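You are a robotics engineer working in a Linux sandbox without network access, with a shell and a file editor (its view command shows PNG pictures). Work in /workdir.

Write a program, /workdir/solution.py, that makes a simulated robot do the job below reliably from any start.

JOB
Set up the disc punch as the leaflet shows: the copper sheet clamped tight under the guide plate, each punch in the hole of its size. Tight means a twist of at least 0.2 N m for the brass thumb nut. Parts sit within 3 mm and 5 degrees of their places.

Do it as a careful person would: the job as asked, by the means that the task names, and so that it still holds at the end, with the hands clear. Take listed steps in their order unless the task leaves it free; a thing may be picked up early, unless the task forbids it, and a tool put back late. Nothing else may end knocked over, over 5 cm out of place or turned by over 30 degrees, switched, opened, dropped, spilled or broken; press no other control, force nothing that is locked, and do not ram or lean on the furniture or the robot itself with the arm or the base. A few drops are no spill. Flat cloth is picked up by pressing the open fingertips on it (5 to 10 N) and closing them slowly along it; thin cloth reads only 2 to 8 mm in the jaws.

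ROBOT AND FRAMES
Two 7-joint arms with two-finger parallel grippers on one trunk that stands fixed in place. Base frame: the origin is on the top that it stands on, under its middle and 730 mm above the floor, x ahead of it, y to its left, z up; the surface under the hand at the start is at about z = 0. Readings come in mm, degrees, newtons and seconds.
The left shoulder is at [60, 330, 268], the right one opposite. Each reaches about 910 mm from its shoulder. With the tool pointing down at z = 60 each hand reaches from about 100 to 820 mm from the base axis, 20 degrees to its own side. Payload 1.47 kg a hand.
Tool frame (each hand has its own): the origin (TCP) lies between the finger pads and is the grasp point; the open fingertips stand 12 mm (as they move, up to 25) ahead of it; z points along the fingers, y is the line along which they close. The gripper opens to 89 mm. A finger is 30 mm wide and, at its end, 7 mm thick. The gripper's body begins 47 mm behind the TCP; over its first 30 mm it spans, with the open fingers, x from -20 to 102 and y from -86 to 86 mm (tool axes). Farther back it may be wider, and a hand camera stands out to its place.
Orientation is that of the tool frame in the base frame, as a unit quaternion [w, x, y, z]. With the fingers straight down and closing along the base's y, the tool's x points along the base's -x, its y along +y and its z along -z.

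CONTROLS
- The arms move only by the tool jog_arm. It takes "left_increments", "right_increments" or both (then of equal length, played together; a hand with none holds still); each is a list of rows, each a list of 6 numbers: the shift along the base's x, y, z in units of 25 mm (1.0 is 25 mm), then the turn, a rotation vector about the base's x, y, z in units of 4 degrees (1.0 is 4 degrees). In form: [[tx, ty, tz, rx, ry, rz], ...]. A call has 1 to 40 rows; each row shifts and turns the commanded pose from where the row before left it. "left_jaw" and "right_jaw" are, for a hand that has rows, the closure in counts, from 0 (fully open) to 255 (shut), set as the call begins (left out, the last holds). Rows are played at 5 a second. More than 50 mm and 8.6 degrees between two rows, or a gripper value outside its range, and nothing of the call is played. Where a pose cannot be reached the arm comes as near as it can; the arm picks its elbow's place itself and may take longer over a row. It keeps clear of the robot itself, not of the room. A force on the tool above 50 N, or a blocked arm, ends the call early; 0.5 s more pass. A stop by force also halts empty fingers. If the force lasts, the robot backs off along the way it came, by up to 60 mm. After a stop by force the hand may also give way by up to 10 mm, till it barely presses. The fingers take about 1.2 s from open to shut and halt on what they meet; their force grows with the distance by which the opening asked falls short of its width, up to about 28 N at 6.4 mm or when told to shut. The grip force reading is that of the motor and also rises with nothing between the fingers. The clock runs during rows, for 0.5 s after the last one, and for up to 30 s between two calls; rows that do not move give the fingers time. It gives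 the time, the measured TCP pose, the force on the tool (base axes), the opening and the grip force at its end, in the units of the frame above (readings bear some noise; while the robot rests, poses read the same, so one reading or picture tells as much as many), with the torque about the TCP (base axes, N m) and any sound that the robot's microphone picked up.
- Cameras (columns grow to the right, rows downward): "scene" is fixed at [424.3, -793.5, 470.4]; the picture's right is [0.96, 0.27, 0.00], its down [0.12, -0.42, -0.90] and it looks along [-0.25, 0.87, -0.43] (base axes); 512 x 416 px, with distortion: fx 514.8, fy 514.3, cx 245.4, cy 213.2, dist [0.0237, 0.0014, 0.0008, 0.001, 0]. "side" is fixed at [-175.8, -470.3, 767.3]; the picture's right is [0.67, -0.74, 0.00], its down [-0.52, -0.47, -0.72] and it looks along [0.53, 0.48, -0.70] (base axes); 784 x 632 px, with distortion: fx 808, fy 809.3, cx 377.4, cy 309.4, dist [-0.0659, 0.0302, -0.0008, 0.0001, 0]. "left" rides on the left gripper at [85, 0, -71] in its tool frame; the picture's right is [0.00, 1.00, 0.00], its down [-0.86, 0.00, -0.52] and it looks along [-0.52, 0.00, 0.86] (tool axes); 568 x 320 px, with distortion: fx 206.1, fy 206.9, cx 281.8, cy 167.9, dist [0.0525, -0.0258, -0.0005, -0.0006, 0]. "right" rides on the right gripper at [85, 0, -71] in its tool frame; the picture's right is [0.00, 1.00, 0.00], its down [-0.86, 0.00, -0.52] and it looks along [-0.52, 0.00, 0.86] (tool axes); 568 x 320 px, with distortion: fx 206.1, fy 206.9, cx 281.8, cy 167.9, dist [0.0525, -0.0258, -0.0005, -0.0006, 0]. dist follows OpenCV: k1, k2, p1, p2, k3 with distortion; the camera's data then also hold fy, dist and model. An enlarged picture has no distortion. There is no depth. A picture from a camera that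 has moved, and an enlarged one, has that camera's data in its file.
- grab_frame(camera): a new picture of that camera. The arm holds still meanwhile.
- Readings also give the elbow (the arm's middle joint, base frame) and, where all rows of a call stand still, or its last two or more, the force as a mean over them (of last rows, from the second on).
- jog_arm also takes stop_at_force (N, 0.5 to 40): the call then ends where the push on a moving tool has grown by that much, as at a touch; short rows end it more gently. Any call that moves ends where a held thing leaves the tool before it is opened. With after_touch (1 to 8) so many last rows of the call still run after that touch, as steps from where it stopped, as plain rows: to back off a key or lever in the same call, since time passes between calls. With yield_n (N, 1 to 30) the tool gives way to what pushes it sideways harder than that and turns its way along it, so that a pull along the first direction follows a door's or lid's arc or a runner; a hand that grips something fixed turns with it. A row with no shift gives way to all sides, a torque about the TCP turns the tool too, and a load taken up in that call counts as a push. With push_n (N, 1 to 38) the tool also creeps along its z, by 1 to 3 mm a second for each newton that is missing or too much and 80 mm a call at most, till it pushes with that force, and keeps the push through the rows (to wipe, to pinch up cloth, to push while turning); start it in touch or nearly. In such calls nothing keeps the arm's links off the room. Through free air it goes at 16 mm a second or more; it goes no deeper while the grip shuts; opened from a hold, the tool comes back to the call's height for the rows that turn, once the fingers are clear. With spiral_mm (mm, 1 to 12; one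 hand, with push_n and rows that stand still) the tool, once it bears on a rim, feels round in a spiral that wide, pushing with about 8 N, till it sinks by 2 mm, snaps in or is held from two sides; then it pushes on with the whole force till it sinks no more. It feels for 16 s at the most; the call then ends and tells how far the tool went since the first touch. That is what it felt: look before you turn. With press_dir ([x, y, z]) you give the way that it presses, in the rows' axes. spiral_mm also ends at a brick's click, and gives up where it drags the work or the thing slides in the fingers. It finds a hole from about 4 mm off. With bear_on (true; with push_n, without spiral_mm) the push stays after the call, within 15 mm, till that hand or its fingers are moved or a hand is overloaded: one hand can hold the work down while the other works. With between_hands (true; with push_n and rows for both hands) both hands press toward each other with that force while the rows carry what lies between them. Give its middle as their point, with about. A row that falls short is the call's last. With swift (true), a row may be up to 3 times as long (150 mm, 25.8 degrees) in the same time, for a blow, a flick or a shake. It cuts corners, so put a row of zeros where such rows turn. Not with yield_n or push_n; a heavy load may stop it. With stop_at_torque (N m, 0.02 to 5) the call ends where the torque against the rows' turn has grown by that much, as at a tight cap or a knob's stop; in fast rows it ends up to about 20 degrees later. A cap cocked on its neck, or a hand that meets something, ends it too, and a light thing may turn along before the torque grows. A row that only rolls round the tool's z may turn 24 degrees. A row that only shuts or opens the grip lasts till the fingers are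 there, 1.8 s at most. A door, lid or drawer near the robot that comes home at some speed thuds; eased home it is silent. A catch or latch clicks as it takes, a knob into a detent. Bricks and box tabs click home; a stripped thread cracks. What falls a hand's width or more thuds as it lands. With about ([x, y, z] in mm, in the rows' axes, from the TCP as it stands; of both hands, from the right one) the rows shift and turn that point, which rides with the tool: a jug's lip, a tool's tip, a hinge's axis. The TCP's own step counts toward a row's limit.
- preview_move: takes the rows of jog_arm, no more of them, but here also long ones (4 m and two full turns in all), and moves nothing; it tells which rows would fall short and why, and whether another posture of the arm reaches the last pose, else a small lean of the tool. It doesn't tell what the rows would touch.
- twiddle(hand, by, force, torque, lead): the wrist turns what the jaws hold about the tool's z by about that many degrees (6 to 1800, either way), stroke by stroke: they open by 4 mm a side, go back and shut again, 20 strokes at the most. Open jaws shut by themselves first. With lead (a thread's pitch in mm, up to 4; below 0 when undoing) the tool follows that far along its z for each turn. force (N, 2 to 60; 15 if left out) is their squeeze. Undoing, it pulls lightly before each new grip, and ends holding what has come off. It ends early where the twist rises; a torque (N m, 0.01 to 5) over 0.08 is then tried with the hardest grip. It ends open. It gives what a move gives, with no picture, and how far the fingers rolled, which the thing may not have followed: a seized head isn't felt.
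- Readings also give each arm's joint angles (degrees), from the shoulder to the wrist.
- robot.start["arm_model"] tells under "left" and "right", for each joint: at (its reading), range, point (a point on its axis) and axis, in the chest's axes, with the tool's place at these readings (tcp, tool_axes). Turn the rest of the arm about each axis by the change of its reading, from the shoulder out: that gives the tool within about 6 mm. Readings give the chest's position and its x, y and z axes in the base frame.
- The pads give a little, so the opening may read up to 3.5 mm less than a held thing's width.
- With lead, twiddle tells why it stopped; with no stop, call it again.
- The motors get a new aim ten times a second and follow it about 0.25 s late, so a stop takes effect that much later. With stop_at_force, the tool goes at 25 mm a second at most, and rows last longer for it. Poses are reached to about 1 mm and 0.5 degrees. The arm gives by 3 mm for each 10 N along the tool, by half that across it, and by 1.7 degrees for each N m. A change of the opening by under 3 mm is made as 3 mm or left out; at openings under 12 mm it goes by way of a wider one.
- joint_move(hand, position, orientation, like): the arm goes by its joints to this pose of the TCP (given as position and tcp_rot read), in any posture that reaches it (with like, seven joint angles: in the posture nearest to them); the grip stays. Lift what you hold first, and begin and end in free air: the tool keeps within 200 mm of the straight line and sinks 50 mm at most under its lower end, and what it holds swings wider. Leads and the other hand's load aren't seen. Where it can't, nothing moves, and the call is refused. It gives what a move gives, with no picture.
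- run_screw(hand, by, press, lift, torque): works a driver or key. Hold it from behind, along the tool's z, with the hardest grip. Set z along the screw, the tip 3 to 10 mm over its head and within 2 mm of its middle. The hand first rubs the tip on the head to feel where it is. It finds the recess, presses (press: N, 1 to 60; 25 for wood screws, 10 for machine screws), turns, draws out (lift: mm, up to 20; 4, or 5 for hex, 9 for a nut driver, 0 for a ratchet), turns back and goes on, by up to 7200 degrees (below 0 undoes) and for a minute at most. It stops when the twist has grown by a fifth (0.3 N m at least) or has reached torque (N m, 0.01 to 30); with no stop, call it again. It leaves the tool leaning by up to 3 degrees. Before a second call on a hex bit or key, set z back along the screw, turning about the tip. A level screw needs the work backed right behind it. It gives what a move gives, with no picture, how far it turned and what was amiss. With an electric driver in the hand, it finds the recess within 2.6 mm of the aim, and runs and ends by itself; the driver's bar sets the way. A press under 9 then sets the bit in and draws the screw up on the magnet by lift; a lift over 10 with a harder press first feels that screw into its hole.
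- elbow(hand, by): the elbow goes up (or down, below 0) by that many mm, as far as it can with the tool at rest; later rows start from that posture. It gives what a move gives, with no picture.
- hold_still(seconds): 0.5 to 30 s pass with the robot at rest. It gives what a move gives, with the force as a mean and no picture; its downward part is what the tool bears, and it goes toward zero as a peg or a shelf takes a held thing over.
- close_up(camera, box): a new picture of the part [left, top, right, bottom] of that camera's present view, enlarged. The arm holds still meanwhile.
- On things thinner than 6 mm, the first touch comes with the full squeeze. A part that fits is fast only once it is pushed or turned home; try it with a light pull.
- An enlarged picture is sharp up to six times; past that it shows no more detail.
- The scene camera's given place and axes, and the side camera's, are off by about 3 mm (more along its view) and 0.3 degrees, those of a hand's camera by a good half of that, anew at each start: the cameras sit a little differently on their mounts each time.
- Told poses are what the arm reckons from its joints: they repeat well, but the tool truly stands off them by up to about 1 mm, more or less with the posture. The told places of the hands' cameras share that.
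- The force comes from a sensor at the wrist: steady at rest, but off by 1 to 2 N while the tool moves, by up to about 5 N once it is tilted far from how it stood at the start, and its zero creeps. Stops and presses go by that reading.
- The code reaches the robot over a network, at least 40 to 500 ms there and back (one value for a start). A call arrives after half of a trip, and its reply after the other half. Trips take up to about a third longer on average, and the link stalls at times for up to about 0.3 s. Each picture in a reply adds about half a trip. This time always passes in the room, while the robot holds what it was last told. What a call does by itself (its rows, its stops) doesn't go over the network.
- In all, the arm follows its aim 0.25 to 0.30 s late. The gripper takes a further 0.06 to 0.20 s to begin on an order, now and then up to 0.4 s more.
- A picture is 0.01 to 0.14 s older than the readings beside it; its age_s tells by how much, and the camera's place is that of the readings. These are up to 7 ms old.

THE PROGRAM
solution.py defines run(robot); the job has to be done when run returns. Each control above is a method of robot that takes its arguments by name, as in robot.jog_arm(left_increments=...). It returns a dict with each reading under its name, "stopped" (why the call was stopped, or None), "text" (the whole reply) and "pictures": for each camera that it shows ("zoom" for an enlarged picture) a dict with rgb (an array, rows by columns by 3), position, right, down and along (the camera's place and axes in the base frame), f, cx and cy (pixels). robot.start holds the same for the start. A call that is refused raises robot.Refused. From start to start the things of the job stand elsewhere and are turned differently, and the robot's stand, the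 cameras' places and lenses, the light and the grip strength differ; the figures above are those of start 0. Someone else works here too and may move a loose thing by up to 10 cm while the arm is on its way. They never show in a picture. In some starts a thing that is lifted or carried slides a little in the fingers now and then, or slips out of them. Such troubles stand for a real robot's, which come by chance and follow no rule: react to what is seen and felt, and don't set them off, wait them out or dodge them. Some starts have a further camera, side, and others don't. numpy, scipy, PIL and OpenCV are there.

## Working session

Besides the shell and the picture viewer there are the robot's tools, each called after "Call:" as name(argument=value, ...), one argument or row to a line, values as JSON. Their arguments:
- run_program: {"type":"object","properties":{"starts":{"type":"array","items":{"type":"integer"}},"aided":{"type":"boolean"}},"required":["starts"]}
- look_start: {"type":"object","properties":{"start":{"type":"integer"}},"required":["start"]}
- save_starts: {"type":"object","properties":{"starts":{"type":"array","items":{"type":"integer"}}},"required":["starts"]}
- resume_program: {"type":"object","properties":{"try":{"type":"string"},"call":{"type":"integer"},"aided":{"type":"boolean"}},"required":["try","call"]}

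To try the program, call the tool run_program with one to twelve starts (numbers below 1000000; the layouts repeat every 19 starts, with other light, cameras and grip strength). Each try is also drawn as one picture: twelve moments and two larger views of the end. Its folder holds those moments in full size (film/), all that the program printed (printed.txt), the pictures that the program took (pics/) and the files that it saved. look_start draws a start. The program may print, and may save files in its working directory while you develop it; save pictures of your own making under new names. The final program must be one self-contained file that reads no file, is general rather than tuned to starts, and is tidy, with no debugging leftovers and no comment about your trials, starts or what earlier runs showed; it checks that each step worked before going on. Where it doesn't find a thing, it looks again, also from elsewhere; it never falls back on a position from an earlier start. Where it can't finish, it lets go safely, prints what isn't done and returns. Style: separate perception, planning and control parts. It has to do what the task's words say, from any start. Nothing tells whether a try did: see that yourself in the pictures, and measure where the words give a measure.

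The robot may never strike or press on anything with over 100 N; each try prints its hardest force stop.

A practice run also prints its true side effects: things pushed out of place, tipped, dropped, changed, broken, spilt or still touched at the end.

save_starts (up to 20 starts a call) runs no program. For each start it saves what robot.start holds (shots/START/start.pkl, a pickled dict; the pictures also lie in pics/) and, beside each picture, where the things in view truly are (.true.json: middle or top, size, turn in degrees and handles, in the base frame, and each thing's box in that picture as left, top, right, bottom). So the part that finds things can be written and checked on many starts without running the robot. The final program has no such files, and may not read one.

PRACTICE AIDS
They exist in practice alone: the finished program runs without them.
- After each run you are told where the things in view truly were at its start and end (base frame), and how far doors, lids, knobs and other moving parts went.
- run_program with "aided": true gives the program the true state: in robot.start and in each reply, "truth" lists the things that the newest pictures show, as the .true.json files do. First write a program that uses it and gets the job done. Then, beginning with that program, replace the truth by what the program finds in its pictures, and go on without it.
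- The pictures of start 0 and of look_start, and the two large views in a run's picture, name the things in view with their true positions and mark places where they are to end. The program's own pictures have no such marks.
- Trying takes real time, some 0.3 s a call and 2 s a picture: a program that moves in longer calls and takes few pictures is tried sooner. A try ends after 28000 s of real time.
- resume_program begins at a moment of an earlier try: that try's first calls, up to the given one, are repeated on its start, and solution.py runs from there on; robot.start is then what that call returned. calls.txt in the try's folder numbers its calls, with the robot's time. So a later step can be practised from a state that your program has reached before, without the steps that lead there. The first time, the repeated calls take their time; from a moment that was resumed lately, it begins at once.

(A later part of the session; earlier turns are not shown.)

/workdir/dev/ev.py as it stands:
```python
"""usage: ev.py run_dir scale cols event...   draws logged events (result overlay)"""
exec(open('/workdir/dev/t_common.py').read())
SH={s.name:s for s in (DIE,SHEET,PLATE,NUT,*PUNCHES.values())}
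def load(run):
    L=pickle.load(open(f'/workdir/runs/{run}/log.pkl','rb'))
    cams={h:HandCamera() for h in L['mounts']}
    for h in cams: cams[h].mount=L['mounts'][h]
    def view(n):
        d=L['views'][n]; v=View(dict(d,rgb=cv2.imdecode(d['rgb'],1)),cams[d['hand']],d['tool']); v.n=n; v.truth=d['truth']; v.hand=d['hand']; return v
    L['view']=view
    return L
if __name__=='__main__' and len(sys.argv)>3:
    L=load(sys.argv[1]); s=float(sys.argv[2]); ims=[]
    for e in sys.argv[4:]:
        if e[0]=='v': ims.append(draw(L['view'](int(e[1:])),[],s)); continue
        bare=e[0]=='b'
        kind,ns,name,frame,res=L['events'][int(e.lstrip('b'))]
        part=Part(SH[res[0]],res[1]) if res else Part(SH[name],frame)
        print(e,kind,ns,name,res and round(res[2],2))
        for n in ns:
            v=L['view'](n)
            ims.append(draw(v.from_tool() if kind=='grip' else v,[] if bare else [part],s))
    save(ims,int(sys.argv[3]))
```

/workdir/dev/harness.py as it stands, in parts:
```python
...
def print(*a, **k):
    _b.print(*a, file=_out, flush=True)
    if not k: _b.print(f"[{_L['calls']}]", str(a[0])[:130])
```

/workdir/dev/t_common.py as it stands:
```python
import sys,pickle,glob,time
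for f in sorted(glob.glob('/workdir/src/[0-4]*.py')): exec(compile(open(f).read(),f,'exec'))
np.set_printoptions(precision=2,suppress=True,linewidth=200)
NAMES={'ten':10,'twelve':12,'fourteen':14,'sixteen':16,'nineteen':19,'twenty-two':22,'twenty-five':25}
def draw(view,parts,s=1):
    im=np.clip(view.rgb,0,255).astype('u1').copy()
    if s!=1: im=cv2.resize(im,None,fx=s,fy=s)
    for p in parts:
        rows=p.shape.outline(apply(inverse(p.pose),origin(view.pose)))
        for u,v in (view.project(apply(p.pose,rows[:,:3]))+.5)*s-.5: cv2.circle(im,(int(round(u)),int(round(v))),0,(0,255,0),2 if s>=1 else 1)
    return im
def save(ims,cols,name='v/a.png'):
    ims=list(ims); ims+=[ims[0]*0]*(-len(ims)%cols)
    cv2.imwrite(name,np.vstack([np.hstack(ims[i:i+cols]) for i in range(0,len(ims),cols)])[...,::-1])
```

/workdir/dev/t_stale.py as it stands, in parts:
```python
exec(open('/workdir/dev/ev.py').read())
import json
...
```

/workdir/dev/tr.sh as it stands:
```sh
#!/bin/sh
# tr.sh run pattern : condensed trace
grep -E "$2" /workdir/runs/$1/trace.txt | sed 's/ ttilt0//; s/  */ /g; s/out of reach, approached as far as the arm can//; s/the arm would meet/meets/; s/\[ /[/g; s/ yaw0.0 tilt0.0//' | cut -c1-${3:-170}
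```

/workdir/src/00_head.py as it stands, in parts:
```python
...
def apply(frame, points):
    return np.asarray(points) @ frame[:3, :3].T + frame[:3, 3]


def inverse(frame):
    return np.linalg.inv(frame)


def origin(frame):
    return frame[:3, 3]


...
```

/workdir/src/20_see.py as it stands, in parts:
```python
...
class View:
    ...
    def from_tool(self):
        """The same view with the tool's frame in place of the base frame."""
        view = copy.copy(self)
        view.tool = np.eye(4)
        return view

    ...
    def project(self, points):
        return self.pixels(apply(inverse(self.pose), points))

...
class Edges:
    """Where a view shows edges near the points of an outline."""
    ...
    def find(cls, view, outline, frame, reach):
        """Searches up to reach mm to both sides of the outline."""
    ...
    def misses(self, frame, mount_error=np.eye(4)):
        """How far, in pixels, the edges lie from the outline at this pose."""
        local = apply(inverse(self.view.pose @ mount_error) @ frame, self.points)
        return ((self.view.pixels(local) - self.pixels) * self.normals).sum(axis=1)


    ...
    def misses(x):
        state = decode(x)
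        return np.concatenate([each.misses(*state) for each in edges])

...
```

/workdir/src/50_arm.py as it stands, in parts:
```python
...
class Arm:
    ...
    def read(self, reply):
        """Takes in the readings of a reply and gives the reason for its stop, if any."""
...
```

Call:
run_program(
  starts=[1,2,3,8,11,13],
  aided=true,
)

```text
start 1: the program ran to its end; ended at 1226 s after 532 calls; force stops 0; side effects: none; picture: runs/018_start1/film.png
truly, at the start (base frame, mm): copper sheet middle [279.0, 186.0, 17.0], turned -88.0 degrees; guide plate middle [379.0, 189.0, 21.0], turned -88.0 degrees; ten millimetre punch middle [334.0, -222.0, 35.0], turned -82.0 degrees; twelve millimetre punch middle [344.0, -294.0, 35.0], turned -82.0 degrees; fourteen millimetre punch middle [339.0, -258.0, 35.0], turned -82.0 degrees; sixteen millimetre punch middle [195.0, -148.0, 30.0], turned 14.0 degrees; nineteen millimetre punch middle [190.0, -101.0, 30.0], turned -153.0 degrees; twenty-two millimetre punch middle [253.0, -241.0, 30.0], turned -147.0 degrees; twenty-five millimetre punch middle [211.0, -55.0, 30.0], turned 80.0 degrees; brass thumb nut middle [226.0, 41.0, 9.0], turned 95.0 degrees; brass thumb nut middle [397.0, -117.0, 9.0], turned 32.0 degrees; punch stand middle [360.0, -237.0, 10.0], turned -82.0 degrees; punch leaflet middle [532.0, -48.0, 133.0], turned -90.0 degrees; blue t-shirt middle [288.0, -548.0, 27.0], its own corners (two of the hem, then the upper outer ends) [[337.0, -493.0, 39.0], [338.0, -644.0, 6.0], [192.0, -563.0, 5.0], [320.0, -474.0, 31.0]], the middle of its top edge [333.0, -482.0, 6.0], 25% lying open; plate rest middle [329.0, 188.0, 8.0], turned -88.0 degrees; shirt tray middle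 [190.0, -556.0, 20.0], turned -90.0 degrees
truly, at the end (base frame, mm): copper sheet middle [318.0, -47.0, 27.0], turned -90.0 degrees; guide plate middle [318.0, -48.0, 33.0], turned -90.0 degrees; ten millimetre punch middle [302.0, -8.0, 57.0], turned -99.0 degrees; twelve millimetre punch middle [302.0, -33.0, 57.0], turned 53.0 degrees; fourteen millimetre punch middle [302.0, -60.0, 57.0], turned 158.0 degrees; sixteen millimetre punch middle [301.0, -89.0, 57.0], turned -31.0 degrees; nineteen millimetre punch middle [329.0, -11.0, 57.0], turned -168.0 degrees; twenty-two millimetre punch middle [330.0, -45.0, 57.0], turned -88.0 degrees; twenty-five millimetre punch middle [329.0, -84.0, 57.0], turned 95.0 degrees; brass thumb nut middle [318.0, -114.0, 47.0], turned 53.0 degrees; brass thumb nut middle [318.0, 18.0, 47.0], turned -49.0 degrees; blue t-shirt middle [288.0, -548.0, 27.0], its own corners (two of the hem, then the upper outer ends) [[337.0, -493.0, 39.0], [338.0, -644.0, 6.0], [192.0, -563.0, 5.0], [320.0, -474.0, 31.0]], the middle of its top edge [333.0, -482.0, 6.0], 25% lying open; shirt tray middle [190.0, -556.0, 20.0], turned -90.0 degrees; gold end ball middle [190.0, 542.0, 7.0], turned -90.0 degrees; pendant bar middle [343.0, 688.0, 53.0], turned -90.0 degrees; gold end ball middle [194.0, 484.0, 7.0], turned -90.0 degrees
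[111] Setback: the guide plate left the fingers.
[532] The disc punch is set up.
[532] cpu 23s

start 2: the program ran to its end; ended at 1495 s after 500 calls; force stops 0; side effects: none; picture: runs/018_start2/film.png
truly, at the start (base frame, mm): copper sheet middle [275.0, 139.0, 17.0], turned -101.0 degrees; guide plate middle [373.0, 120.0, 21.0], turned -101.0 degrees; ten millimetre punch middle [230.0, -246.0, 35.0], turned -88.0 degrees; twelve millimetre punch middle [232.0, -318.0, 35.0], turned -88.0 degrees; fourteen millimetre punch middle [231.0, -282.0, 35.0], turned -88.0 degrees; sixteen millimetre punch middle [391.0, -69.0, 30.0], turned -53.0 degrees; nineteen millimetre punch middle [104.0, -183.0, 30.0], turned 70.0 degrees; twenty-two millimetre punch middle [202.0, -60.0, 30.0], turned -33.0 degrees; twenty-five millimetre punch middle [387.0, -118.0, 30.0], turned 84.0 degrees; brass thumb nut middle [395.0, -261.0, 9.0], turned -96.0 degrees; brass thumb nut middle [71.0, 73.0, 9.0], turned 17.0 degrees; punch leaflet middle [532.0, -48.0, 133.0], turned -90.0 degrees; plate rest middle [324.0, 130.0, 8.0], turned -101.0 degrees; blue t-shirt middle [288.0, -548.0, 27.0], its own corners (two of the hem, then the upper outer ends) [[337.0, -493.0, 39.0], [338.0, -644.0, 6.0], [192.0, -563.0, 5.0], [320.0, -474.0, 31.0]], the middle of its top edge [333.0, -482.0, 6.0], 25% lying open; punch stand middle [254.0, -263.0, 10.0], turned -88.0 degrees; shirt tray middle [190.0, -556.0, 20.0], turned -90.0 degrees
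truly, at the end (base frame, mm): copper sheet middle [318.0, -48.0, 27.0], turned -90.0 degrees; guide plate middle [318.0, -48.0, 33.0], turned -90.0 degrees; ten millimetre punch middle [302.0, -8.0, 57.0], turned 19.0 degrees; twelve millimetre punch middle [302.0, -33.0, 57.0], turned 56.0 degrees; fourteen millimetre punch middle [302.0, -60.0, 57.0], turned 152.0 degrees; sixteen millimetre punch middle [303.0, -89.0, 57.0], turned -37.0 degrees; nineteen millimetre punch middle [329.0, -11.0, 57.0], turned 85.0 degrees; twenty-two millimetre punch middle [330.0, -45.0, 57.0], turned -47.0 degrees; twenty-five millimetre punch middle [330.0, -84.0, 57.0], turned 69.0 degrees; brass thumb nut middle [318.0, 18.0, 47.0], turned -92.0 degrees; brass thumb nut middle [318.0, -114.0, 47.0], turned -56.0 degrees; blue t-shirt middle [288.0, -548.0, 27.0], its own corners (two of the hem, then the upper outer ends) [[337.0, -493.0, 39.0], [338.0, -644.0, 6.0], [192.0, -563.0, 5.0], [320.0, -474.0, 31.0]], the middle of its top edge [333.0, -482.0, 6.0], 25% lying open; shirt tray middle [190.0, -556.0, 20.0], turned -90.0 degrees; gold end ball middle [194.0, 484.0, 7.0], turned -90.0 degrees; purple t-shirt middle [97.0, -565.0, 24.0], its own corners (two of the hem, then the upper outer ends) [[52.0, -543.0, 5.0], [84.0, -547.0, 6.0], [35.0, -534.0, 7.0], [127.0, -619.0, 5.0]], the middle of its top edge [104.0, -496.0, 6.0], 28% lying open; cream round bead middle [267.0, 414.0, 9.0], turned -90.0 degrees
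[500] The disc punch is set up.
[500] cpu 17s

start 3: the program ran to its end; ended at 1274 s after 461 calls; force stops 0; side effects: none; picture: runs/018_start3/film.png
truly, at the start (base frame, mm): copper sheet middle [241.0, 154.0, 17.0], turned -81.0 degrees; guide plate middle [340.0, 169.0, 21.0], turned -81.0 degrees; ten millimetre punch middle [305.0, -236.0, 35.0], turned -90.0 degrees; twelve millimetre punch middle [305.0, -308.0, 35.0], turned -90.0 degrees; fourteen millimetre punch middle [305.0, -272.0, 35.0], turned -90.0 degrees; sixteen millimetre punch middle [491.0, -50.0, 30.0], turned -68.0 degrees; nineteen millimetre punch middle [461.0, -317.0, 30.0], turned 74.0 degrees; twenty-two millimetre punch middle [219.0, -71.0, 30.0], turned 69.0 degrees; twenty-five millimetre punch middle [340.0, -70.0, 30.0], turned -126.0 degrees; brass thumb nut middle [193.0, -285.0, 9.0], turned 133.0 degrees; brass thumb nut middle [343.0, 37.0, 9.0], turned -120.0 degrees; punch stand middle [329.0, -254.0, 10.0], turned -90.0 degrees; blue t-shirt middle [388.0, -548.0, 27.0], its own corners (two of the hem, then the upper outer ends) [[436.0, -493.0, 39.0], [438.0, -644.0, 6.0], [292.0, -563.0, 5.0], [419.0, -474.0, 31.0]], the middle of its top edge [433.0, -482.0, 6.0], 25% lying open; punch leaflet middle [622.0, -133.0, 133.0], turned -89.0 degrees; shirt tray middle [290.0, -556.0, 20.0], turned -90.0 degrees; plate rest middle [291.0, 162.0, 8.0], turned -81.0 degrees
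truly, at the end (base frame, mm): copper sheet middle [418.0, -48.0, 27.0], turned -90.0 degrees; guide plate middle [418.0, -48.0, 33.0], turned -90.0 degrees; ten millimetre punch middle [402.0, -8.0, 57.0], turned -151.0 degrees; twelve millimetre punch middle [402.0, -33.0, 57.0], turned -136.0 degrees; fourteen millimetre punch middle [402.0, -60.0, 57.0], turned 149.0 degrees; sixteen millimetre punch middle [402.0, -89.0, 57.0], turned -53.0 degrees; nineteen millimetre punch middle [430.0, -10.0, 57.0], turned 171.0 degrees; twenty-two millimetre punch middle [430.0, -45.0, 57.0], turned 99.0 degrees; twenty-five millimetre punch middle [429.0, -84.0, 57.0], turned -95.0 degrees; brass thumb nut middle [418.0, -114.0, 47.0], turned 84.0 degrees; brass thumb nut middle [418.0, 18.0, 47.0], turned 159.0 degrees; purple t-shirt middle [196.0, -565.0, 24.0], its own corners (two of the hem, then the upper outer ends) [[152.0, -543.0, 5.0], [184.0, -547.0, 6.0], [134.0, -534.0, 7.0], [227.0, -619.0, 5.0]], the middle of its top edge [204.0, -496.0, 6.0], 28% lying open; shirt tray middle [290.0, -556.0, 20.0], turned -90.0 degrees; gold end ball middle [290.0, 542.0, 7.0], turned -90.0 degrees; blue t-shirt middle [388.0, -548.0, 27.0], its own corners (two of the hem, then the upper outer ends) [[436.0, -493.0, 39.0], [438.0, -644.0, 6.0], [292.0, -563.0, 5.0], [419.0, -474.0, 31.0]], the middle of its top edge [433.0, -482.0, 6.0], 25% lying open; gold end ball middle [294.0, 484.0, 7.0], turned -90.0 degrees
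[461] The disc punch is set up.
[461] cpu 18s

start 8: the program ran to its end; ended at 1460 s after 641 calls; force stops 0; side effects: none; picture: runs/018_start8/film.png
truly, at the start (base frame, mm): copper sheet middle [210.0, 194.0, 17.0], turned -82.0 degrees; guide plate middle [309.0, 208.0, 21.0], turned -82.0 degrees; ten millimetre punch middle [300.0, -232.0, 35.0], turned -98.0 degrees; twelve millimetre punch middle [290.0, -303.0, 35.0], turned -98.0 degrees; fourteen millimetre punch middle [295.0, -268.0, 35.0], turned -98.0 degrees; sixteen millimetre punch middle [186.0, -140.0, 30.0], turned 34.0 degrees; nineteen millimetre punch middle [197.0, -302.0, 30.0], turned 130.0 degrees; twenty-two millimetre punch middle [82.0, -203.0, 30.0], turned -26.0 degrees; twenty-five millimetre punch middle [86.0, -71.0, 30.0], turned 170.0 degrees; brass thumb nut middle [202.0, -39.0, 9.0], turned 171.0 degrees; brass thumb nut middle [201.0, 25.0, 9.0], turned 110.0 degrees; punch leaflet middle [516.0, -64.0, 133.0], turned -86.0 degrees; blue t-shirt middle [288.0, -548.0, 27.0], its own corners (two of the hem, then the upper outer ends) [[337.0, -493.0, 39.0], [338.0, -644.0, 6.0], [192.0, -563.0, 5.0], [320.0, -474.0, 31.0]], the middle of its top edge [333.0, -482.0, 6.0], 25% lying open; plate rest middle [259.0, 201.0, 8.0], turned -82.0 degrees; punch stand middle [322.0, -253.0, 10.0], turned -98.0 degrees; shirt tray middle [190.0, -556.0, 20.0], turned -90.0 degrees
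truly, at the end (base frame, mm): copper sheet middle [318.0, -49.0, 27.0], turned -90.0 degrees; guide plate middle [318.0, -48.0, 33.0], turned -90.0 degrees; ten millimetre punch middle [302.0, -8.0, 57.0], turned 22.0 degrees; twelve millimetre punch middle [302.0, -33.0, 57.0], turned 37.0 degrees; fourteen millimetre punch middle [302.0, -60.0, 57.0], turned 157.0 degrees; sixteen millimetre punch middle [302.0, -89.0, 57.0], turned -11.0 degrees; nineteen millimetre punch middle [329.0, -10.0, 57.0], turned -155.0 degrees; twenty-two millimetre punch middle [329.0, -46.0, 57.0], turned -11.0 degrees; twenty-five millimetre punch middle [329.0, -85.0, 57.0], turned 110.0 degrees; brass thumb nut middle [318.0, 18.0, 47.0], turned 99.0 degrees; brass thumb nut middle [318.0, -114.0, 47.0], turned 28.0 degrees; blue t-shirt middle [288.0, -548.0, 27.0], its own corners (two of the hem, then the upper outer ends) [[337.0, -493.0, 39.0], [338.0, -644.0, 6.0], [192.0, -563.0, 5.0], [320.0, -474.0, 31.0]], the middle of its top edge [333.0, -482.0, 6.0], 25% lying open; shirt tray middle [190.0, -556.0, 20.0], turned -90.0 degrees; pendant bar middle [343.0, 688.0, 53.0], turned -90.0 degrees; purple t-shirt middle [97.0, -565.0, 24.0], its own corners (two of the hem, then the upper outer ends) [[52.0, -543.0, 5.0], [84.0, -547.0, 6.0], [35.0, -534.0, 7.0], [127.0, -619.0, 5.0]], the middle of its top edge [104.0, -496.0, 6.0], 28% lying open; cream round bead middle [267.0, 414.0, 9.0], turned -90.0 degrees
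[80] Setback: the fingers met something on their way round the copper sheet.
[135] Setback: the fingers met something on their way round the copper sheet.
[193] Setback: the fingers met something on their way round the copper sheet.
[641] The disc punch is set up.
[641] cpu 31s

start 11: the program ran to its end; ended at 808 s after 526 calls; force stops 0; side effects: none; picture: runs/018_start11/film.png
truly, at the start (base frame, mm): copper sheet middle [162.0, 174.0, 17.0], turned -82.0 degrees; guide plate middle [261.0, 188.0, 21.0], turned -82.0 degrees; ten millimetre punch middle [203.0, -285.0, 35.0], turned -85.0 degrees; twelve millimetre punch middle [209.0, -357.0, 35.0], turned -85.0 degrees; fourteen millimetre punch middle [206.0, -321.0, 35.0], turned -85.0 degrees; sixteen millimetre punch middle [344.0, -113.0, 30.0], turned -92.0 degrees; nineteen millimetre punch middle [161.0, -51.0, 30.0], turned -96.0 degrees; twenty-two millimetre punch middle [143.0, -276.0, 30.0], turned -152.0 degrees; twenty-five millimetre punch middle [204.0, -167.0, 30.0], turned -25.0 degrees; brass thumb nut middle [83.0, -131.0, 9.0], turned 167.0 degrees; brass thumb nut middle [346.0, -336.0, 9.0], turned -13.0 degrees; punch leaflet middle [482.0, -48.0, 133.0], turned -90.0 degrees; blue t-shirt middle [238.0, -548.0, 27.0], its own corners (two of the hem, then the upper outer ends) [[286.0, -493.0, 39.0], [288.0, -644.0, 6.0], [142.0, -563.0, 5.0], [269.0, -474.0, 31.0]], the middle of its top edge [283.0, -482.0, 6.0], 25% lying open; shirt tray middle [140.0, -556.0, 20.0], turned -90.0 degrees; plate rest middle [211.0, 181.0, 8.0], turned -82.0 degrees; punch stand middle [228.0, -301.0, 10.0], turned -85.0 degrees
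truly, at the end (base frame, mm): copper sheet middle [268.0, -48.0, 27.0], turned -90.0 degrees; guide plate middle [268.0, -48.0, 33.0], turned -90.0 degrees; ten millimetre punch middle [203.0, -285.0, 35.0], turned -85.0 degrees; twelve millimetre punch middle [209.0, -357.0, 35.0], turned -85.0 degrees; fourteen millimetre punch middle [206.0, -321.0, 35.0], turned -85.0 degrees; sixteen millimetre punch middle [344.0, -113.0, 30.0], turned -92.0 degrees; nineteen millimetre punch middle [161.0, -51.0, 30.0], turned -96.0 degrees; twenty-two millimetre punch middle [143.0, -276.0, 30.0], turned -152.0 degrees; twenty-five millimetre punch middle [204.0, -167.0, 30.0], turned -25.0 degrees; brass thumb nut middle [268.0, 18.0, 54.0], turned 107.0 degrees; brass thumb nut middle [433.0, -329.0, 13.0], turned -160.0 degrees; punch leaflet middle [482.0, -48.0, 133.0], turned -90.0 degrees; punch stand middle [228.0, -301.0, 10.0], turned -85.0 degrees; pendant bar middle [293.0, 688.0, 53.0], turned -90.0 degrees; pendant leaflet middle [482.0, 546.0, 133.0], turned -90.0 degrees; pendant bar middle [293.0, 736.0, 53.0], turned -90.0 degrees
[180] Setback: the thumb nut left the fingers.
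[526] Stopped, since the thumb nut can't be found. Not done: put on the thumb nut, put on the 25 mm punch, put on the 22 mm punch, put o
[526] cpu 34s

start 13: the program ran to its end; ended at 1573 s after 711 calls; force stops 0; side effects: none; picture: runs/018_start13/film.png
truly, at the start (base frame, mm): copper sheet middle [132.0, 65.0, 17.0], turned -79.0 degrees; guide plate middle [230.0, 84.0, 21.0], turned -79.0 degrees; ten millimetre punch middle [265.0, -342.0, 35.0], turned -66.0 degrees; twelve millimetre punch middle [295.0, -407.0, 35.0], turned -66.0 degrees; fourteen millimetre punch middle [280.0, -374.0, 35.0], turned -66.0 degrees; sixteen millimetre punch middle [120.0, -261.0, 30.0], turned -62.0 degrees; nineteen millimetre punch middle [172.0, -446.0, 30.0], turned -130.0 degrees; twenty-two millimetre punch middle [165.0, -205.0, 30.0], turned 80.0 degrees; twenty-five millimetre punch middle [337.0, -67.0, 30.0], turned -170.0 degrees; brass thumb nut middle [39.0, -98.0, 9.0], turned -167.0 degrees; brass thumb nut middle [163.0, -127.0, 9.0], turned 96.0 degrees; punch leaflet middle [482.0, -148.0, 133.0], turned -90.0 degrees; purple t-shirt middle [47.0, -665.0, 24.0], its own corners (two of the hem, then the upper outer ends) [[2.0, -643.0, 5.0], [34.0, -647.0, 6.0], [-15.0, -634.0, 7.0], [77.0, -719.0, 5.0]], the middle of its top edge [54.0, -596.0, 6.0], 28% lying open; shirt tray middle [140.0, -656.0, 20.0], turned -90.0 degrees; blue t-shirt middle [238.0, -648.0, 27.0], its own corners (two of the hem, then the upper outer ends) [[287.0, -593.0, 39.0], [288.0, -744.0, 6.0], [142.0, -663.0, 5.0], [270.0, -574.0, 31.0]], the middle of its top edge [283.0, -582.0, 6.0], 25% lying open; plate rest middle [181.0,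 75.0, 8.0], turned -79.0 degrees
truly, at the end (base frame, mm): copper sheet middle [268.0, -148.0, 27.0], turned -90.0 degrees; guide plate middle [268.0, -148.0, 33.0], turned -90.0 degrees; ten millimetre punch middle [265.0, -342.0, 35.0], turned -66.0 degrees; twelve millimetre punch middle [295.0, -407.0, 35.0], turned -66.0 degrees; fourteen millimetre punch middle [280.0, -374.0, 35.0], turned -66.0 degrees; sixteen millimetre punch middle [120.0, -261.0, 30.0], turned -62.0 degrees; nineteen millimetre punch middle [279.0, -110.0, 57.0], turned 5.0 degrees; twenty-two millimetre punch middle [280.0, -145.0, 57.0], turned 121.0 degrees; twenty-five millimetre punch middle [279.0, -184.0, 57.0], turned -125.0 degrees; brass thumb nut middle [268.0, -214.0, 47.0], turned -67.0 degrees; brass thumb nut middle [268.0, -82.0, 47.0], turned 92.0 degrees; punch stand middle [295.0, -348.0, 10.0], turned -66.0 degrees; findings block middle [293.0, 612.0, 12.0], turned -90.0 degrees; plate rest middle [181.0, 75.0, 8.0], turned -79.0 degrees; pendant leaflet middle [482.0, 447.0, 133.0], turned -90.0 degrees; punch leaflet middle [482.0, -148.0, 133.0], turned -90.0 degrees
[385] Setback: the fingers met something on their way round the 16 mm punch.
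[450] Setback: the fingers met something on their way round the 16 mm punch.
[515] Setback: the fingers met something on their way round the 16 mm punch.
[580] Setback: the fingers met something on their way round the 16 mm punch.
[645] Setback: the fingers met something on their way round the 16 mm punch.
[710] Setback: the fingers met something on their way round the 16 mm punch.
[711] Stopped, since there were too many setbacks. Not done: put on the 16 mm punch, put on the 14 mm punch, put on the 12 mm punch, put
[711] cpu 41s
```

```bash
cd /workdir; echo "== 1"; dev/tr.sh 018_start1 . | sed -n 12,26p; echo "== 8"; dev/tr.sh 018_start8 . | sed -n 4,24p;  echo "== 11"; dev/tr.sh 018_start11 . | grep -v elbow| tail -n +23 | head -24; echo "== 13"; dev/tr.sh 018_start13 '^\[3[5-9]' | tail -n 22
```

```text
== 1
[103|179] follow_up #7 d[0. 0.1 -0.3] q0.65 err[-0.6 1.3 -0.7]
[108|189] grip left guide plate [378.4 190.4 38.6] h92 p-0 w56.0 f27.8
Setback: the guide plate left the fingers.
[149|243] count_parts #8 guide:0.92 thumb:0.79 thumb:0.77 22 mm:0.85 16 mm:0.83 12 mm:0.78 19 mm:0.76 14 mm:0.74 25 mm:0.71 10 mm:0.68 missing []
[161|266] identify #9 [386.6 182.6 27. ] -> guide plate [386.1 182.4 26. ] yaw-85.1 tilt0.0 q0.86 err[0.1 0.4 -0.5]
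[164|270] follow_up #10 d[0.1 0.1 0. ] q0.66 err[0.1 0.5 -0.5]
[167|277] grip left guide plate [386.2 183.6 37.3] h95 p-0 w56.0 f27.8
[171|282] grip_seen #11 [0.9 0. 11.5] d[0.2 -0. -0.7] turn0.0 q0.63 err[0.2 1.1 -0.1]
[172|282] work_seen #12 d[0. 0. 0.] 0.0
[177|294] lower_into_seat True [317.9 -46.6 48.7] h90 p0 off[-0.4 0. -0. ]
[180|298] look_at_seat #13 d[-0.3 -0.1 -0.8] q0.74 experr[0.3 0.3 -0.5]
[189|306] identify #14 [397.2 -116.7 17.1] -> thumb nut [397.5 -116. 17. ] q0.83 err[0.5 1. -0.5]
[196|331] follow_up #15 d[0.7 -0.7 0. ] q0.88 err[1.2 0.3 -0.5]
[202|341] grip right thumb nut [398.7 -117.3 29.9] h-45 p-0 w25.2 f28.0
[206|346] grip_seen #16 [0.8 -0. 12.9] d[-0.1 0.3 0. ] turn0.0 q0.79 err[0.7 -0.6 0.4]
== 8
[65|121] count_parts #0 coppe:0.92 guide:0.88 thumb:0.81 thumb:0.80 19 mm:0.84 25 mm:0.84 22 mm:0.82 16 mm:0.81 12 mm:0.74 14 mm:0.72 10 mm:0.68 missing []
[74|140] identify #1 [209.3 194.1 17. ] -> copper sheet [210.3 194. 16.7] yaw97.7 tilt0.0 q0.92 err[0.3 -0. -0.8]
[77|144] follow_up #2 d[-0.3 0.7 0.2] q0.97 err[-0.1 0.7 -0.6]
Setback: the fingers met something on their way round the copper sheet.
[118|204] count_parts #3 coppe:0.94 guide:0.87 thumb:0.81 thumb:0.81 19 mm:0.85 25 mm:0.82 22 mm:0.81 16 mm:0.80 12 mm:0.74 14 mm:0.72 10 mm:0.67 missing []
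[130|228] identify #4 [209.9 194.7 17. ] -> copper sheet [210.2 194. 16.4] yaw97.7 tilt0.0 q0.93 err[0.2 0. -1.1]
[133|233] follow_up #5 d[-0.4 0.3 0.6] q0.95 err[-0.2 0.4 -0.5]
Setback: the fingers met something on their way round the copper sheet.
[173|292] count_parts #6 coppe:0.93 guide:0.88 thumb:0.81 thumb:0.80 19 mm:0.85 25 mm:0.82 22 mm:0.81 16 mm:0.80 12 mm:0.74 14 mm:0.71 10 mm:0.65 missing []
[185|316] identify #7 [209.3 194.1 17. ] -> copper sheet [210.1 194.2 16.3] yaw97.7 tilt0.0 q0.91 err[0.1 0.2 -1.2]
[188|321] follow_up #8 d[-0.2 0.5 0.5] q0.95 err[-0.1 0.7 -0.7]
Setback: the fingers met something on their way round the copper sheet.
[231|383] count_parts #9 coppe:0.94 guide:0.88 thumb:0.81 thumb:0.80 19 mm:0.84 22 mm:0.82 25 mm:0.82 16 mm:0.80 12 mm:0.74 14 mm:0.72 10 mm:0.67 missing []
[243|408] identify #10 [209.9 194.7 17. ] -> copper sheet [210. 194. 16.1] yaw97.7 tilt0.0 q0.91 err[-0. 0. -1.4]
[246|412] follow_up #11 d[-0.1 0.4 0.8] q0.95 err[-0.1 0.5 -0.7]
[251|424] grip left copper sheet [210. 194.7 34.2] h98 p-0 w58.0 f4.9
[253|427] elbow {} [210.4, 194.4, 64.2] 
[256|431] grip_seen #12 [0.3 0. 17.4] d[0.3 -0. -0.6] turn-0.0 q0.81 err[-0.8 -0.5 -0. ]
[257|431] work_seen #13 d[0. 0. 0.] 0.0
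[262|443] lower_into_seat True [317.2 -48.8 43.6] h90 p-0 off[-0.5 -0.4 -0.2]
[265|447] look_at_seat #14 d[-0.3 0. -0.1] q0.89 experr[-0.3 0.1 -0.5]
== 11
[123|199] work_seen #9 d[0. 0. 0.] 0.0
[125|208] lower_into_seat True [267.8 -48.2 49.7] h90 p0 off[-0.1 0. 0. ]
[128|211] look_at_seat #10 d[0.2 0.5 -0.5] q0.75 experr[-0.1 -0.4 -0.5]
[137|221] identify #11 [81.9 -129.6 14.3] -> thumb nut [82.6 -130.9 17. ] q0.78 err[-0.4 0.1 -0.5]
[144|248] follow_up #12 d[0.2 -0.2 -0. ] q0.80 err[-0.2 -0.1 -0.5]
[150|258] grip right thumb nut [83. -131.3 29. ] h-105 p-0 w26.0 f28.5
[154|264] grip_seen #13 [-0. -0. 12.2] d[-0.6 0.1 -0. ] turn-0.0 q0.80 err[0.1 -0.4 -0.3] ttilt1
[155|264] work_seen #14 d[-0.5 -0.8 -0.6] 0.0
[157|270] lower_into_seat True [269.2 16.8 74.9] h-166 p-0 off[-0. -0.5 0.8]
[160|273] look_at_seat #15 d[-0.2 -1.1 0.4] q0.77 experr[1.1 -0.1 0. ]
[170|288] identify #16 [346.1 -334.5 13.9] -> thumb nut [346.1 -334.8 17. ] q0.84 err[0.1 1.2 -0.5]
[173|294] follow_up #17 d[-0.7 -1.5 0. ] q0.76 err[-0.6 -0.3 -0.5]
[179|304] grip right thumb nut [345.4 -336.8 28.8] h-180 p-0 w25.3 f27.9
Setback: the thumb nut left the fingers.
[230|382] identify #18 [347.5 -312.5 7. ] -> thumb nut [353.5 -309.1 13. ] yaw-13.8 tilt89.8 q0.60 err[0.4 0.6 0. ] ttilt90
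[230|382] count_parts #19 25 mm:0.76 14 mm:0.75 10 mm:0.74 22 mm:0.74 12 mm:0.74 16 mm:0.69 19 mm:0.65 thumb:0.60 missing []
[239|391] identify #20 [353.5 -309.1 13. ] -> thumb nut [353.4 -308.8 13.1] yaw-13.8 tilt89.8 q0.66 err[0.4 0.9 0. ] ttilt90
[242|396] follow_up #21 d[-0.5 -1.8 -0. ] q0.81 err[-0.2 -0.9 -0. ] ttilt90
[248|407] grip right thumb nut [351.5 -315.6 29.3] h-104 p0 w25.6 f27.4
[252|414] grip_seen #22 [5.1 0. 16.2] d[-0.5 0.2 0. ] turn-0.0 q0.82 err[-0.1 -0.1 -0.4] ttilt90
[256|422] set_down thumb nut [433.3 -338.7 12.7] yaw87.5 tilt89.7 q0.00
[265|435] identify #23 [433.3 -338.7 12.7] -> None 
[314|509] identify #24 [437.5 -325. 17. ] -> None 
[323|520] identify #25 [272.5 15. 67. ] -> thumb nut [269.3 18.3 62.6] yaw0.3 tilt0.0 q0.84 err[1.3 0.3 0.1]
== 13
[350|1016] follow_up #38 d[0.1 -0.2 -0.1] q0.82 err[-0.2 0.6 -0.1]
[353|1023] grip right 19 mm punch [174.7 -447.6 66.9] h135 p-15 w18.7 f28.3
[357|1032] grip_seen #39 [-1.6 0. 7.7] d[-0.3 0.1 0.4] turn0.0 q0.74 err[0. -0.6 -0. ]
[358|1032] work_seen #40 d[-0.2 -0.5 0. ] -0.1
[360|1038] lower_into_seat True [279.4 -107.4 94.2] h-90 p-15 off[0.1 -0.1 -0.1]
[363|1042] look_at_seat #41 d[0. -0.5 0.1] q0.71 experr[0.4 -0.7 0. ]
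[372|1053] identify #42 [119.2 -260.2 60.9] -> 16 mm punch [119.5 -260.7 60. ] q0.76 err[-0.5 0.3 0. ]
[373|1053] preview : row 5, 6, 7, 8 (row 5: meets the robot's body; short by 4.0 mm and 0.0 degrees; another posture of the ar
[374|1053] preview : row 8 (row 8: meets the robot's body; short by 25.0 mm and 0.0 degrees; another posture of the arm reache
[375|1053] preview : row 5, 6, 7, 8, 9 (row 5: meets the robot's body; short by 10.0 mm and 0.0 degrees; another posture of th
[376|1053] preview : row 7, 8 (row 7: meets the robot's body; short by 10.0 mm and 0.0 degrees; another posture of the arm rea
[377|1053] preview : row 6, 7, 8 (row 6: meets the robot's body; short by 22.0 mm and 0.0 degrees; another posture of the arm 
[380|1061] follow_up #43 d[-0.1 -0.9 0. ] q0.69 err[-0.6 -0.6 0. ]
[381|1063] JOG ["right hand : row 4 (row 4: meets the robot's body; short by 4.0 mm and 0.0 degrees)"]
[383|1065] JOG ["right hand : row 1 (row 1: meets the robot's body; short by 3.0 mm and 0.0 degrees)"]
[384|1066] JOG ["right hand : row 1 (row 1: meets the robot's body; short by 3.0 mm and 0.0 degrees)"]
[387|1073] elbow {} [129.1, -245.3, 162.0] 
[391|1082] elbow {} [263.6, -475.3, 330.4] 
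```

```bash
cd /workdir && for s in 1 2 3 8 13; do echo "== $s"; dev/tr.sh 018_start$s 'jog_arm|lower' | sed 's/lower_into_seat True .* off/ok/; s/jog_arm//; s/it sank.*sides/sank/' | sed -E 's/^\[[0-9]+\|[0-9]+\]//' | tr '\n' ';'; echo; done; dev/tr.sh 018_start1 grip_seen; dev/tr.sh 018_start2 twiddle
```

```text
== 1
 ok[-0.1 0.3 0.1]; ok[-0.4 0. -0. ]; ok[-0. -0.4 0.4]; ok[0. -0. 0.9]; ok[0.1 0.1 0.2]; ok[0. 0.1 0.5]; ok[0.2 0.6 0.1]; ok[0.1 -0.7 1. ]; ok[0.6 0. 0.6]; ok[0.3 -0. -0.1];  {} [293.6, -6.6, 105.5] ; ok[0.9 1.2 1.8];
== 2
 ok[-0.1 0.4 -0.4]; ok[0.1 0.2 -0.1]; ok[0.5 -0. 1.4];  {'spiral_mm': 4} [317.4, -114.1, 74.8] sank; the comm [-1.1, -0.3, -7.1]; ok[-1.3 -0.1 -0.6]; ok[0.1 -0.4 0.8]; ok[-0.2 -0.3 0.5]; ok[0.1 -0.1 0.7]; ok[-0.1 -0.4 0.8]; ok[-0.1 0.3 -0.8];  {'spiral_mm': 4} [298.6, -29.1, 88.6] [1.0, -1.6, -1.6]; ok[1.4 -1.3 -1.8];  {} [292.1, 3.9, 101.4] ;  {'spiral_mm': 4} [294.2, -1.8, 89.8] sank; the comm [2.1, -5.7, -11.3]; ok[3.2 -5. -6.7];
== 3
 ok[0.4 -0. 0.4]; ok[0.1 0.3 -0.4]; ok[0.6 -0.2 0.7]; ok[-0.2 -0.3 0.7]; ok[0.2 -0.3 0.6]; ok[-0.3 0.1 0.3];  {'spiral_mm': 4} [427.9, -13.1, 90.6] [-1.6, -2.3, -1.6]; ok[-1.1 -2.5 -1.8]; ok[0.5 0. 1.1]; ok[0.4 0.5 1. ]; ok[0.3 0.5 0.3]; ok[0.3 0. 1. ];
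== 8
 ok[-0.5 -0.4 -0.2];  {} [317.9, -48.9, 48.6] ; ok[0.2 0.2 -0.7]; ok[0. 0. 0.6]; ok[0.1 0.1 0.6]; ok[0.1 0.3 0.2]; ok[-0.1 -0.3 0.8]; ok[0.6 0.2 0.4]; ok[0.3 0. 0.6]; ok[0.1 0.8 0.1]; ok[0.3 0.1 0.9]; ok[0.2 -0.2 -0.3];
== 13
 ok[0.4 -0.2 0.5]; ok[0.2 0.4 -0.1]; ok[-0.4 0.1 0.6];  {'spiral_mm': 4} [268.2, -214.2, 78.2] sank; the comm [0.3, 1.6, -9.0]; ok[1.3 1.8 1.4]; ok[-0.5 -0.5 0.3]; ok[-0.3 0.1 0.6]; ok[0.1 -0.1 -0.1];
[84|152] grip_seen #3 [-0.2 0. 16.7] d[0.5 0. -0.3] turn0.0 q0.89 err[-0.3 0.8 0.5]
[171|282] grip_seen #11 [0.9 0. 11.5] d[0.2 -0. -0.7] turn0.0 q0.63 err[0.2 1.1 -0.1]
[206|346] grip_seen #16 [0.8 -0. 12.9] d[-0.1 0.3 0. ] turn0.0 q0.79 err[0.7 -0.6 0.4]
[239|399] grip_seen #21 [0.2 -0. 13.3] d[-0.5 0.1 -0.1] turn0.0 q0.83 err[0.7 0.9 0.3] ttilt1
[334|902] grip_seen #31 [-0.5 0. 5.7] d[0.2 0.3 -0.2] turn0.0 q0.83 err[0.4 0.1 -0.1] ttilt1
[363|943] grip_seen #36 [1. 0. 5.] d[-0.1 0.3 -0.2] turn0.0 q0.79 err[0.3 -0.4 0.2]
[398|1002] grip_seen #41 [0.8 -0. 5.6] d[-0.5 0.1 -0.1] turn-0.0 q0.80 err[0.4 0.9 -0.4]
[433|1063] grip_seen #46 [7.1 -0. 4.6] d[-0.1 0.2 -0.2] turn-0.0 q0.72 err[0.1 0.4 0.4]
[461|1107] grip_seen #51 [6.7 0. 4.7] d[0.2 0.2 0.6] turn0.0 q0.72 err[-0. -0.1 0.6]
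[490|1157] grip_seen #56 [-6.8 -0. 5.5] d[-0.1 0.2 -0.1] turn0.0 q0.69 err[0.5 0.5 0.6]
[519|1202] grip_seen #61 [7.1 0. 4.5] d[1.6 0.3 12.9] turn-1.7 q0.60 err[1.2 0.5 1. ] ttilt1
[522|1204] grip_seen #62 [8.7 0. 17.4] d[-0.2 0.4 0.3] turn0.0 q0.73 err[1.2 -0.3 0.8] ttilt1
[215|506] twiddle {} [318.0, 17.8, 71.3] 1050.0 
[216|568] twiddle {} [317.7, 18.0, 68.1] 900.0 
[217|613] twiddle {} [317.7, 18.6, 65.4] it turns too hard, or the strokes slip, at about 0.41 N m 263.0 
[229|695] twiddle {} [318.7, -114.3, 71.6] 1100.0 
[230|756] twiddle {} [318.6, -114.4, 69.0] 900.0 
[231|820] twiddle {} [317.6, -113.4, 65.1] 389.0 
[232|881] twiddle {} [318.5, -114.3, 63.6] it turns too hard, or the strokes slip, at about 0.37 N m 286.0 
[241|922] twiddle {'torque': 0.3} [317.7, 17.8, 67.1] the twist at the wrist rose to the torque asked for 152.0 
[251|950] twiddle {'torque': 0.3} [318.9, -113.7, 67.5] the twist at the wrist rose to the torque asked for 20.0 
[263|1033] twiddle {'torque': 0.3} [317.8, 18.1, 64.4] the twist at the wrist rose to the torque asked for 390.0 
```

```bash
cd /workdir && dev/tr.sh 018_start2 '^\[4[3-9]' | tail -n 19; python dev/ev.py 018_start11 0.7 3 20 21 22 v59 23 24
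```

```text
[447|1371] grip right 12 mm punch [238.6 -317.6 68.5] h-180 p0 w12.0 f27.5
[449|1374] elbow {} [238.8, -318.2, 98.0] 
[452|1380] grip_seen #53 [-6.9 0. 4.6] d[-0.7 0.2 -0.5] turn-0.0 q0.59 err[0.9 -0.1 -1.2]
[453|1380] work_seen #54 d[0.5 -0.3 -0.6] 0.1
[459|1408] jog_arm {'spiral_mm': 4} [298.6, -29.1, 88.6] [1.0, -1.6, -1.6]
[459|1408] lower_into_seat True [298.6 -29.1 88.6] h-48 p0 off[1.4 -1.3 -1.8]
[462|1412] look_at_seat #55 d[0.5 -0.4 -0.9] q0.72 experr[0.1 0.1 0. ]
[466|1421] elbow {} [305.7, -285.0, 290.1] 
[472|1428] identify #56 [229.6 -245.4 63.9] -> 10 mm punch [229.6 -245.8 64.1] q0.71 err[-0.4 0.2 -0.9]
[475|1434] follow_up #57 d[-0.1 -0.8 -0.2] q0.78 err[-0.5 -0.6 -1.1]
[478|1443] grip right 10 mm punch [235.8 -242.6 68.5] h-150 p-0 w10.0 f28.0
[480|1447] elbow {} [235.8, -242.8, 98.7] 
[483|1452] grip_seen #58 [-7.5 0. 4.8] d[-7.2 0.2 5.9] turn2.9 q0.69 err[5.1 -3.6 -6.8]
[486|1455] grip_seen #59 [-14.8 0. 10.7] d[-0. 0.2 0.1] turn0.0 q0.71 err[4.6 -4.5 -7. ] ttilt3
[487|1455] work_seen #60 d[-0.1 -0.2 -0.5] 0.1
[493|1468] jog_arm {} [292.1, 3.9, 101.4] 
[494|1480] jog_arm {'spiral_mm': 4} [294.2, -1.8, 89.8] it sank and bears again, or is held from two sides; the comm [2.1, -5.7, -11.3]
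[494|1480] lower_into_seat True [294.2 -1.8 89.8] h-44 p-3 off[3.2 -5. -6.7]
[497|1484] look_at_seat #61 d[0.5 -0.4 -0.4] q0.66 experr[0.1 0.6 0. ]
20 identify [56, 57, 58] thumb nut 0.66
21 follow [59] thumb nut 0.81
22 grip [60] thumb nut 0.82
23 identify [61, 62, 63] thumb nut None
24 identify [75, 76, 77] thumb nut None
```

View /workdir/v/a.png

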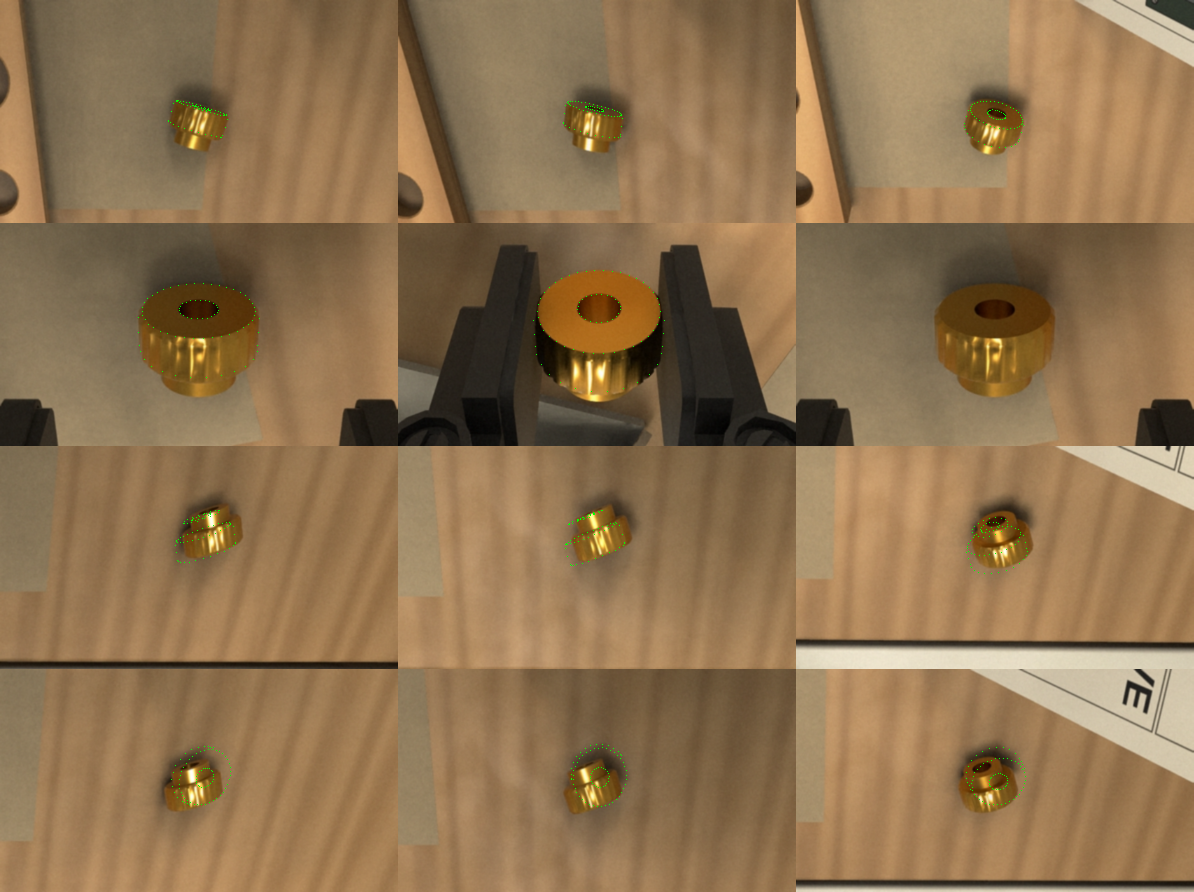

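```bash
cd /workdir
cat > dev/t_punch.py <<'EOF'
exec(open('/workdir/dev/ev.py').read())
from collections import defaultdict
R=defaultdict(list); ims=[]
for run in ('017_start0','018_start1','018_start2','018_start3','018_start8'):
    L=load(run); last=None
    for kind,ns,name,frame,res in L['events']:
        if kind in('grip','follow') and 'punch' in name and (kind,name)!=last:
            v=L['view'](ns[0]); sh=SH[name]
            if kind=='grip': v=v.from_tool()
            else: frame=res[1]
            e=Edges.find(v,sh.outline,frame,1.2); m=-e.misses(frame)*apply(inverse(v.pose)@frame,e.points)[:,2]/v.focal
            if len(m)!=100: continue
            m[e.weights<0.3]=np.nan
            seg=[m[8:16],np.r_[m[:4],m[20:24]],m[32:40],np.r_[m[24:28],m[44:48]],m[48:60],m[60:88],m[91:97]]
            R[kind,sh.width].append([np.nanmean([np.nanmedian(s[:len(s)//2]),np.nanmedian(s[len(s)//2:])]) for s in seg])
            if run=='018_start2' and sh.width in(10,16,25) and kind=='grip' or run=='018_start3' and sh.width in(10,16) and kind=='follow':
                c=int(v.project(origin(frame))[0]); ims.append(cv2.resize(cv2.imdecode(L['views'][v.n]['rgb'],1)[40:290,c-60:c+60],None,fx=2.2,fy=2.2,interpolation=cv2.INTER_CUBIC))
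        last=(kind,name)
print('crown mid, crown ends, cap rim mid, ends, cap sides, shank sides, foot (+ = outward)')
for k in sorted(R): print(k,len(R[k]),np.nanmedian(R[k],0))
save([(255*(i/255.)**0.6).astype('u1') for i in ims],5)
EOF
python dev/t_punch.py 2>/dev/null
```

```text
crown mid, crown ends, cap rim mid, ends, cap sides, shank sides, foot (+ = outward)
('follow', 10) 5 [-0.05 -0.07 -0.14  0.02 -0.04 -0.02  0.4 ]
('follow', 12) 5 [-0.07 -0.11 -0.13  0.   -0.07  0.   -0.56]
('follow', 14) 5 [-0.11 -0.03 -0.12 -0.03 -0.03  0.02  0.04]
('follow', 16) 5 [-0.14 -0.08 -0.1  -0.06 -0.06 -0.2   0.31]
('follow', 19) 5 [-0.11 -0.14 -0.09 -0.07 -0.05 -0.12  0.29]
('follow', 22) 5 [-0.04 -0.07 -0.05 -0.03 -0.04 -0.11  0.3 ]
('follow', 25) 5 [-0.04 -0.08 -0.06 -0.04 -0.03 -0.06  0.24]
('grip', 10) 5 [-0.07 -0.45 -0.56 -0.4  -0.51 -0.14 -0.19]
('grip', 12) 5 [ 0.6  -0.41 -0.38 -0.33 -0.48  0.06 -0.34]
('grip', 14) 5 [ 0.37 -0.36 -0.27 -0.21 -0.35 -0.16 -0.27]
('grip', 16) 5 [ 0.57 -0.31 -0.25 -0.12 -0.28 -0.02  0.42]
('grip', 19) 5 [ 0.4  -0.18 -0.35 -0.16 -0.2  -0.02 -0.46]
('grip', 22) 5 [ 0.7  -0.14 -0.15 -0.13 -0.08  0.02 -0.25]
('grip', 25) 5 [ 0.56 -0.13 -0.1  -0.08 -0.03  0.02 -0.29]
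```

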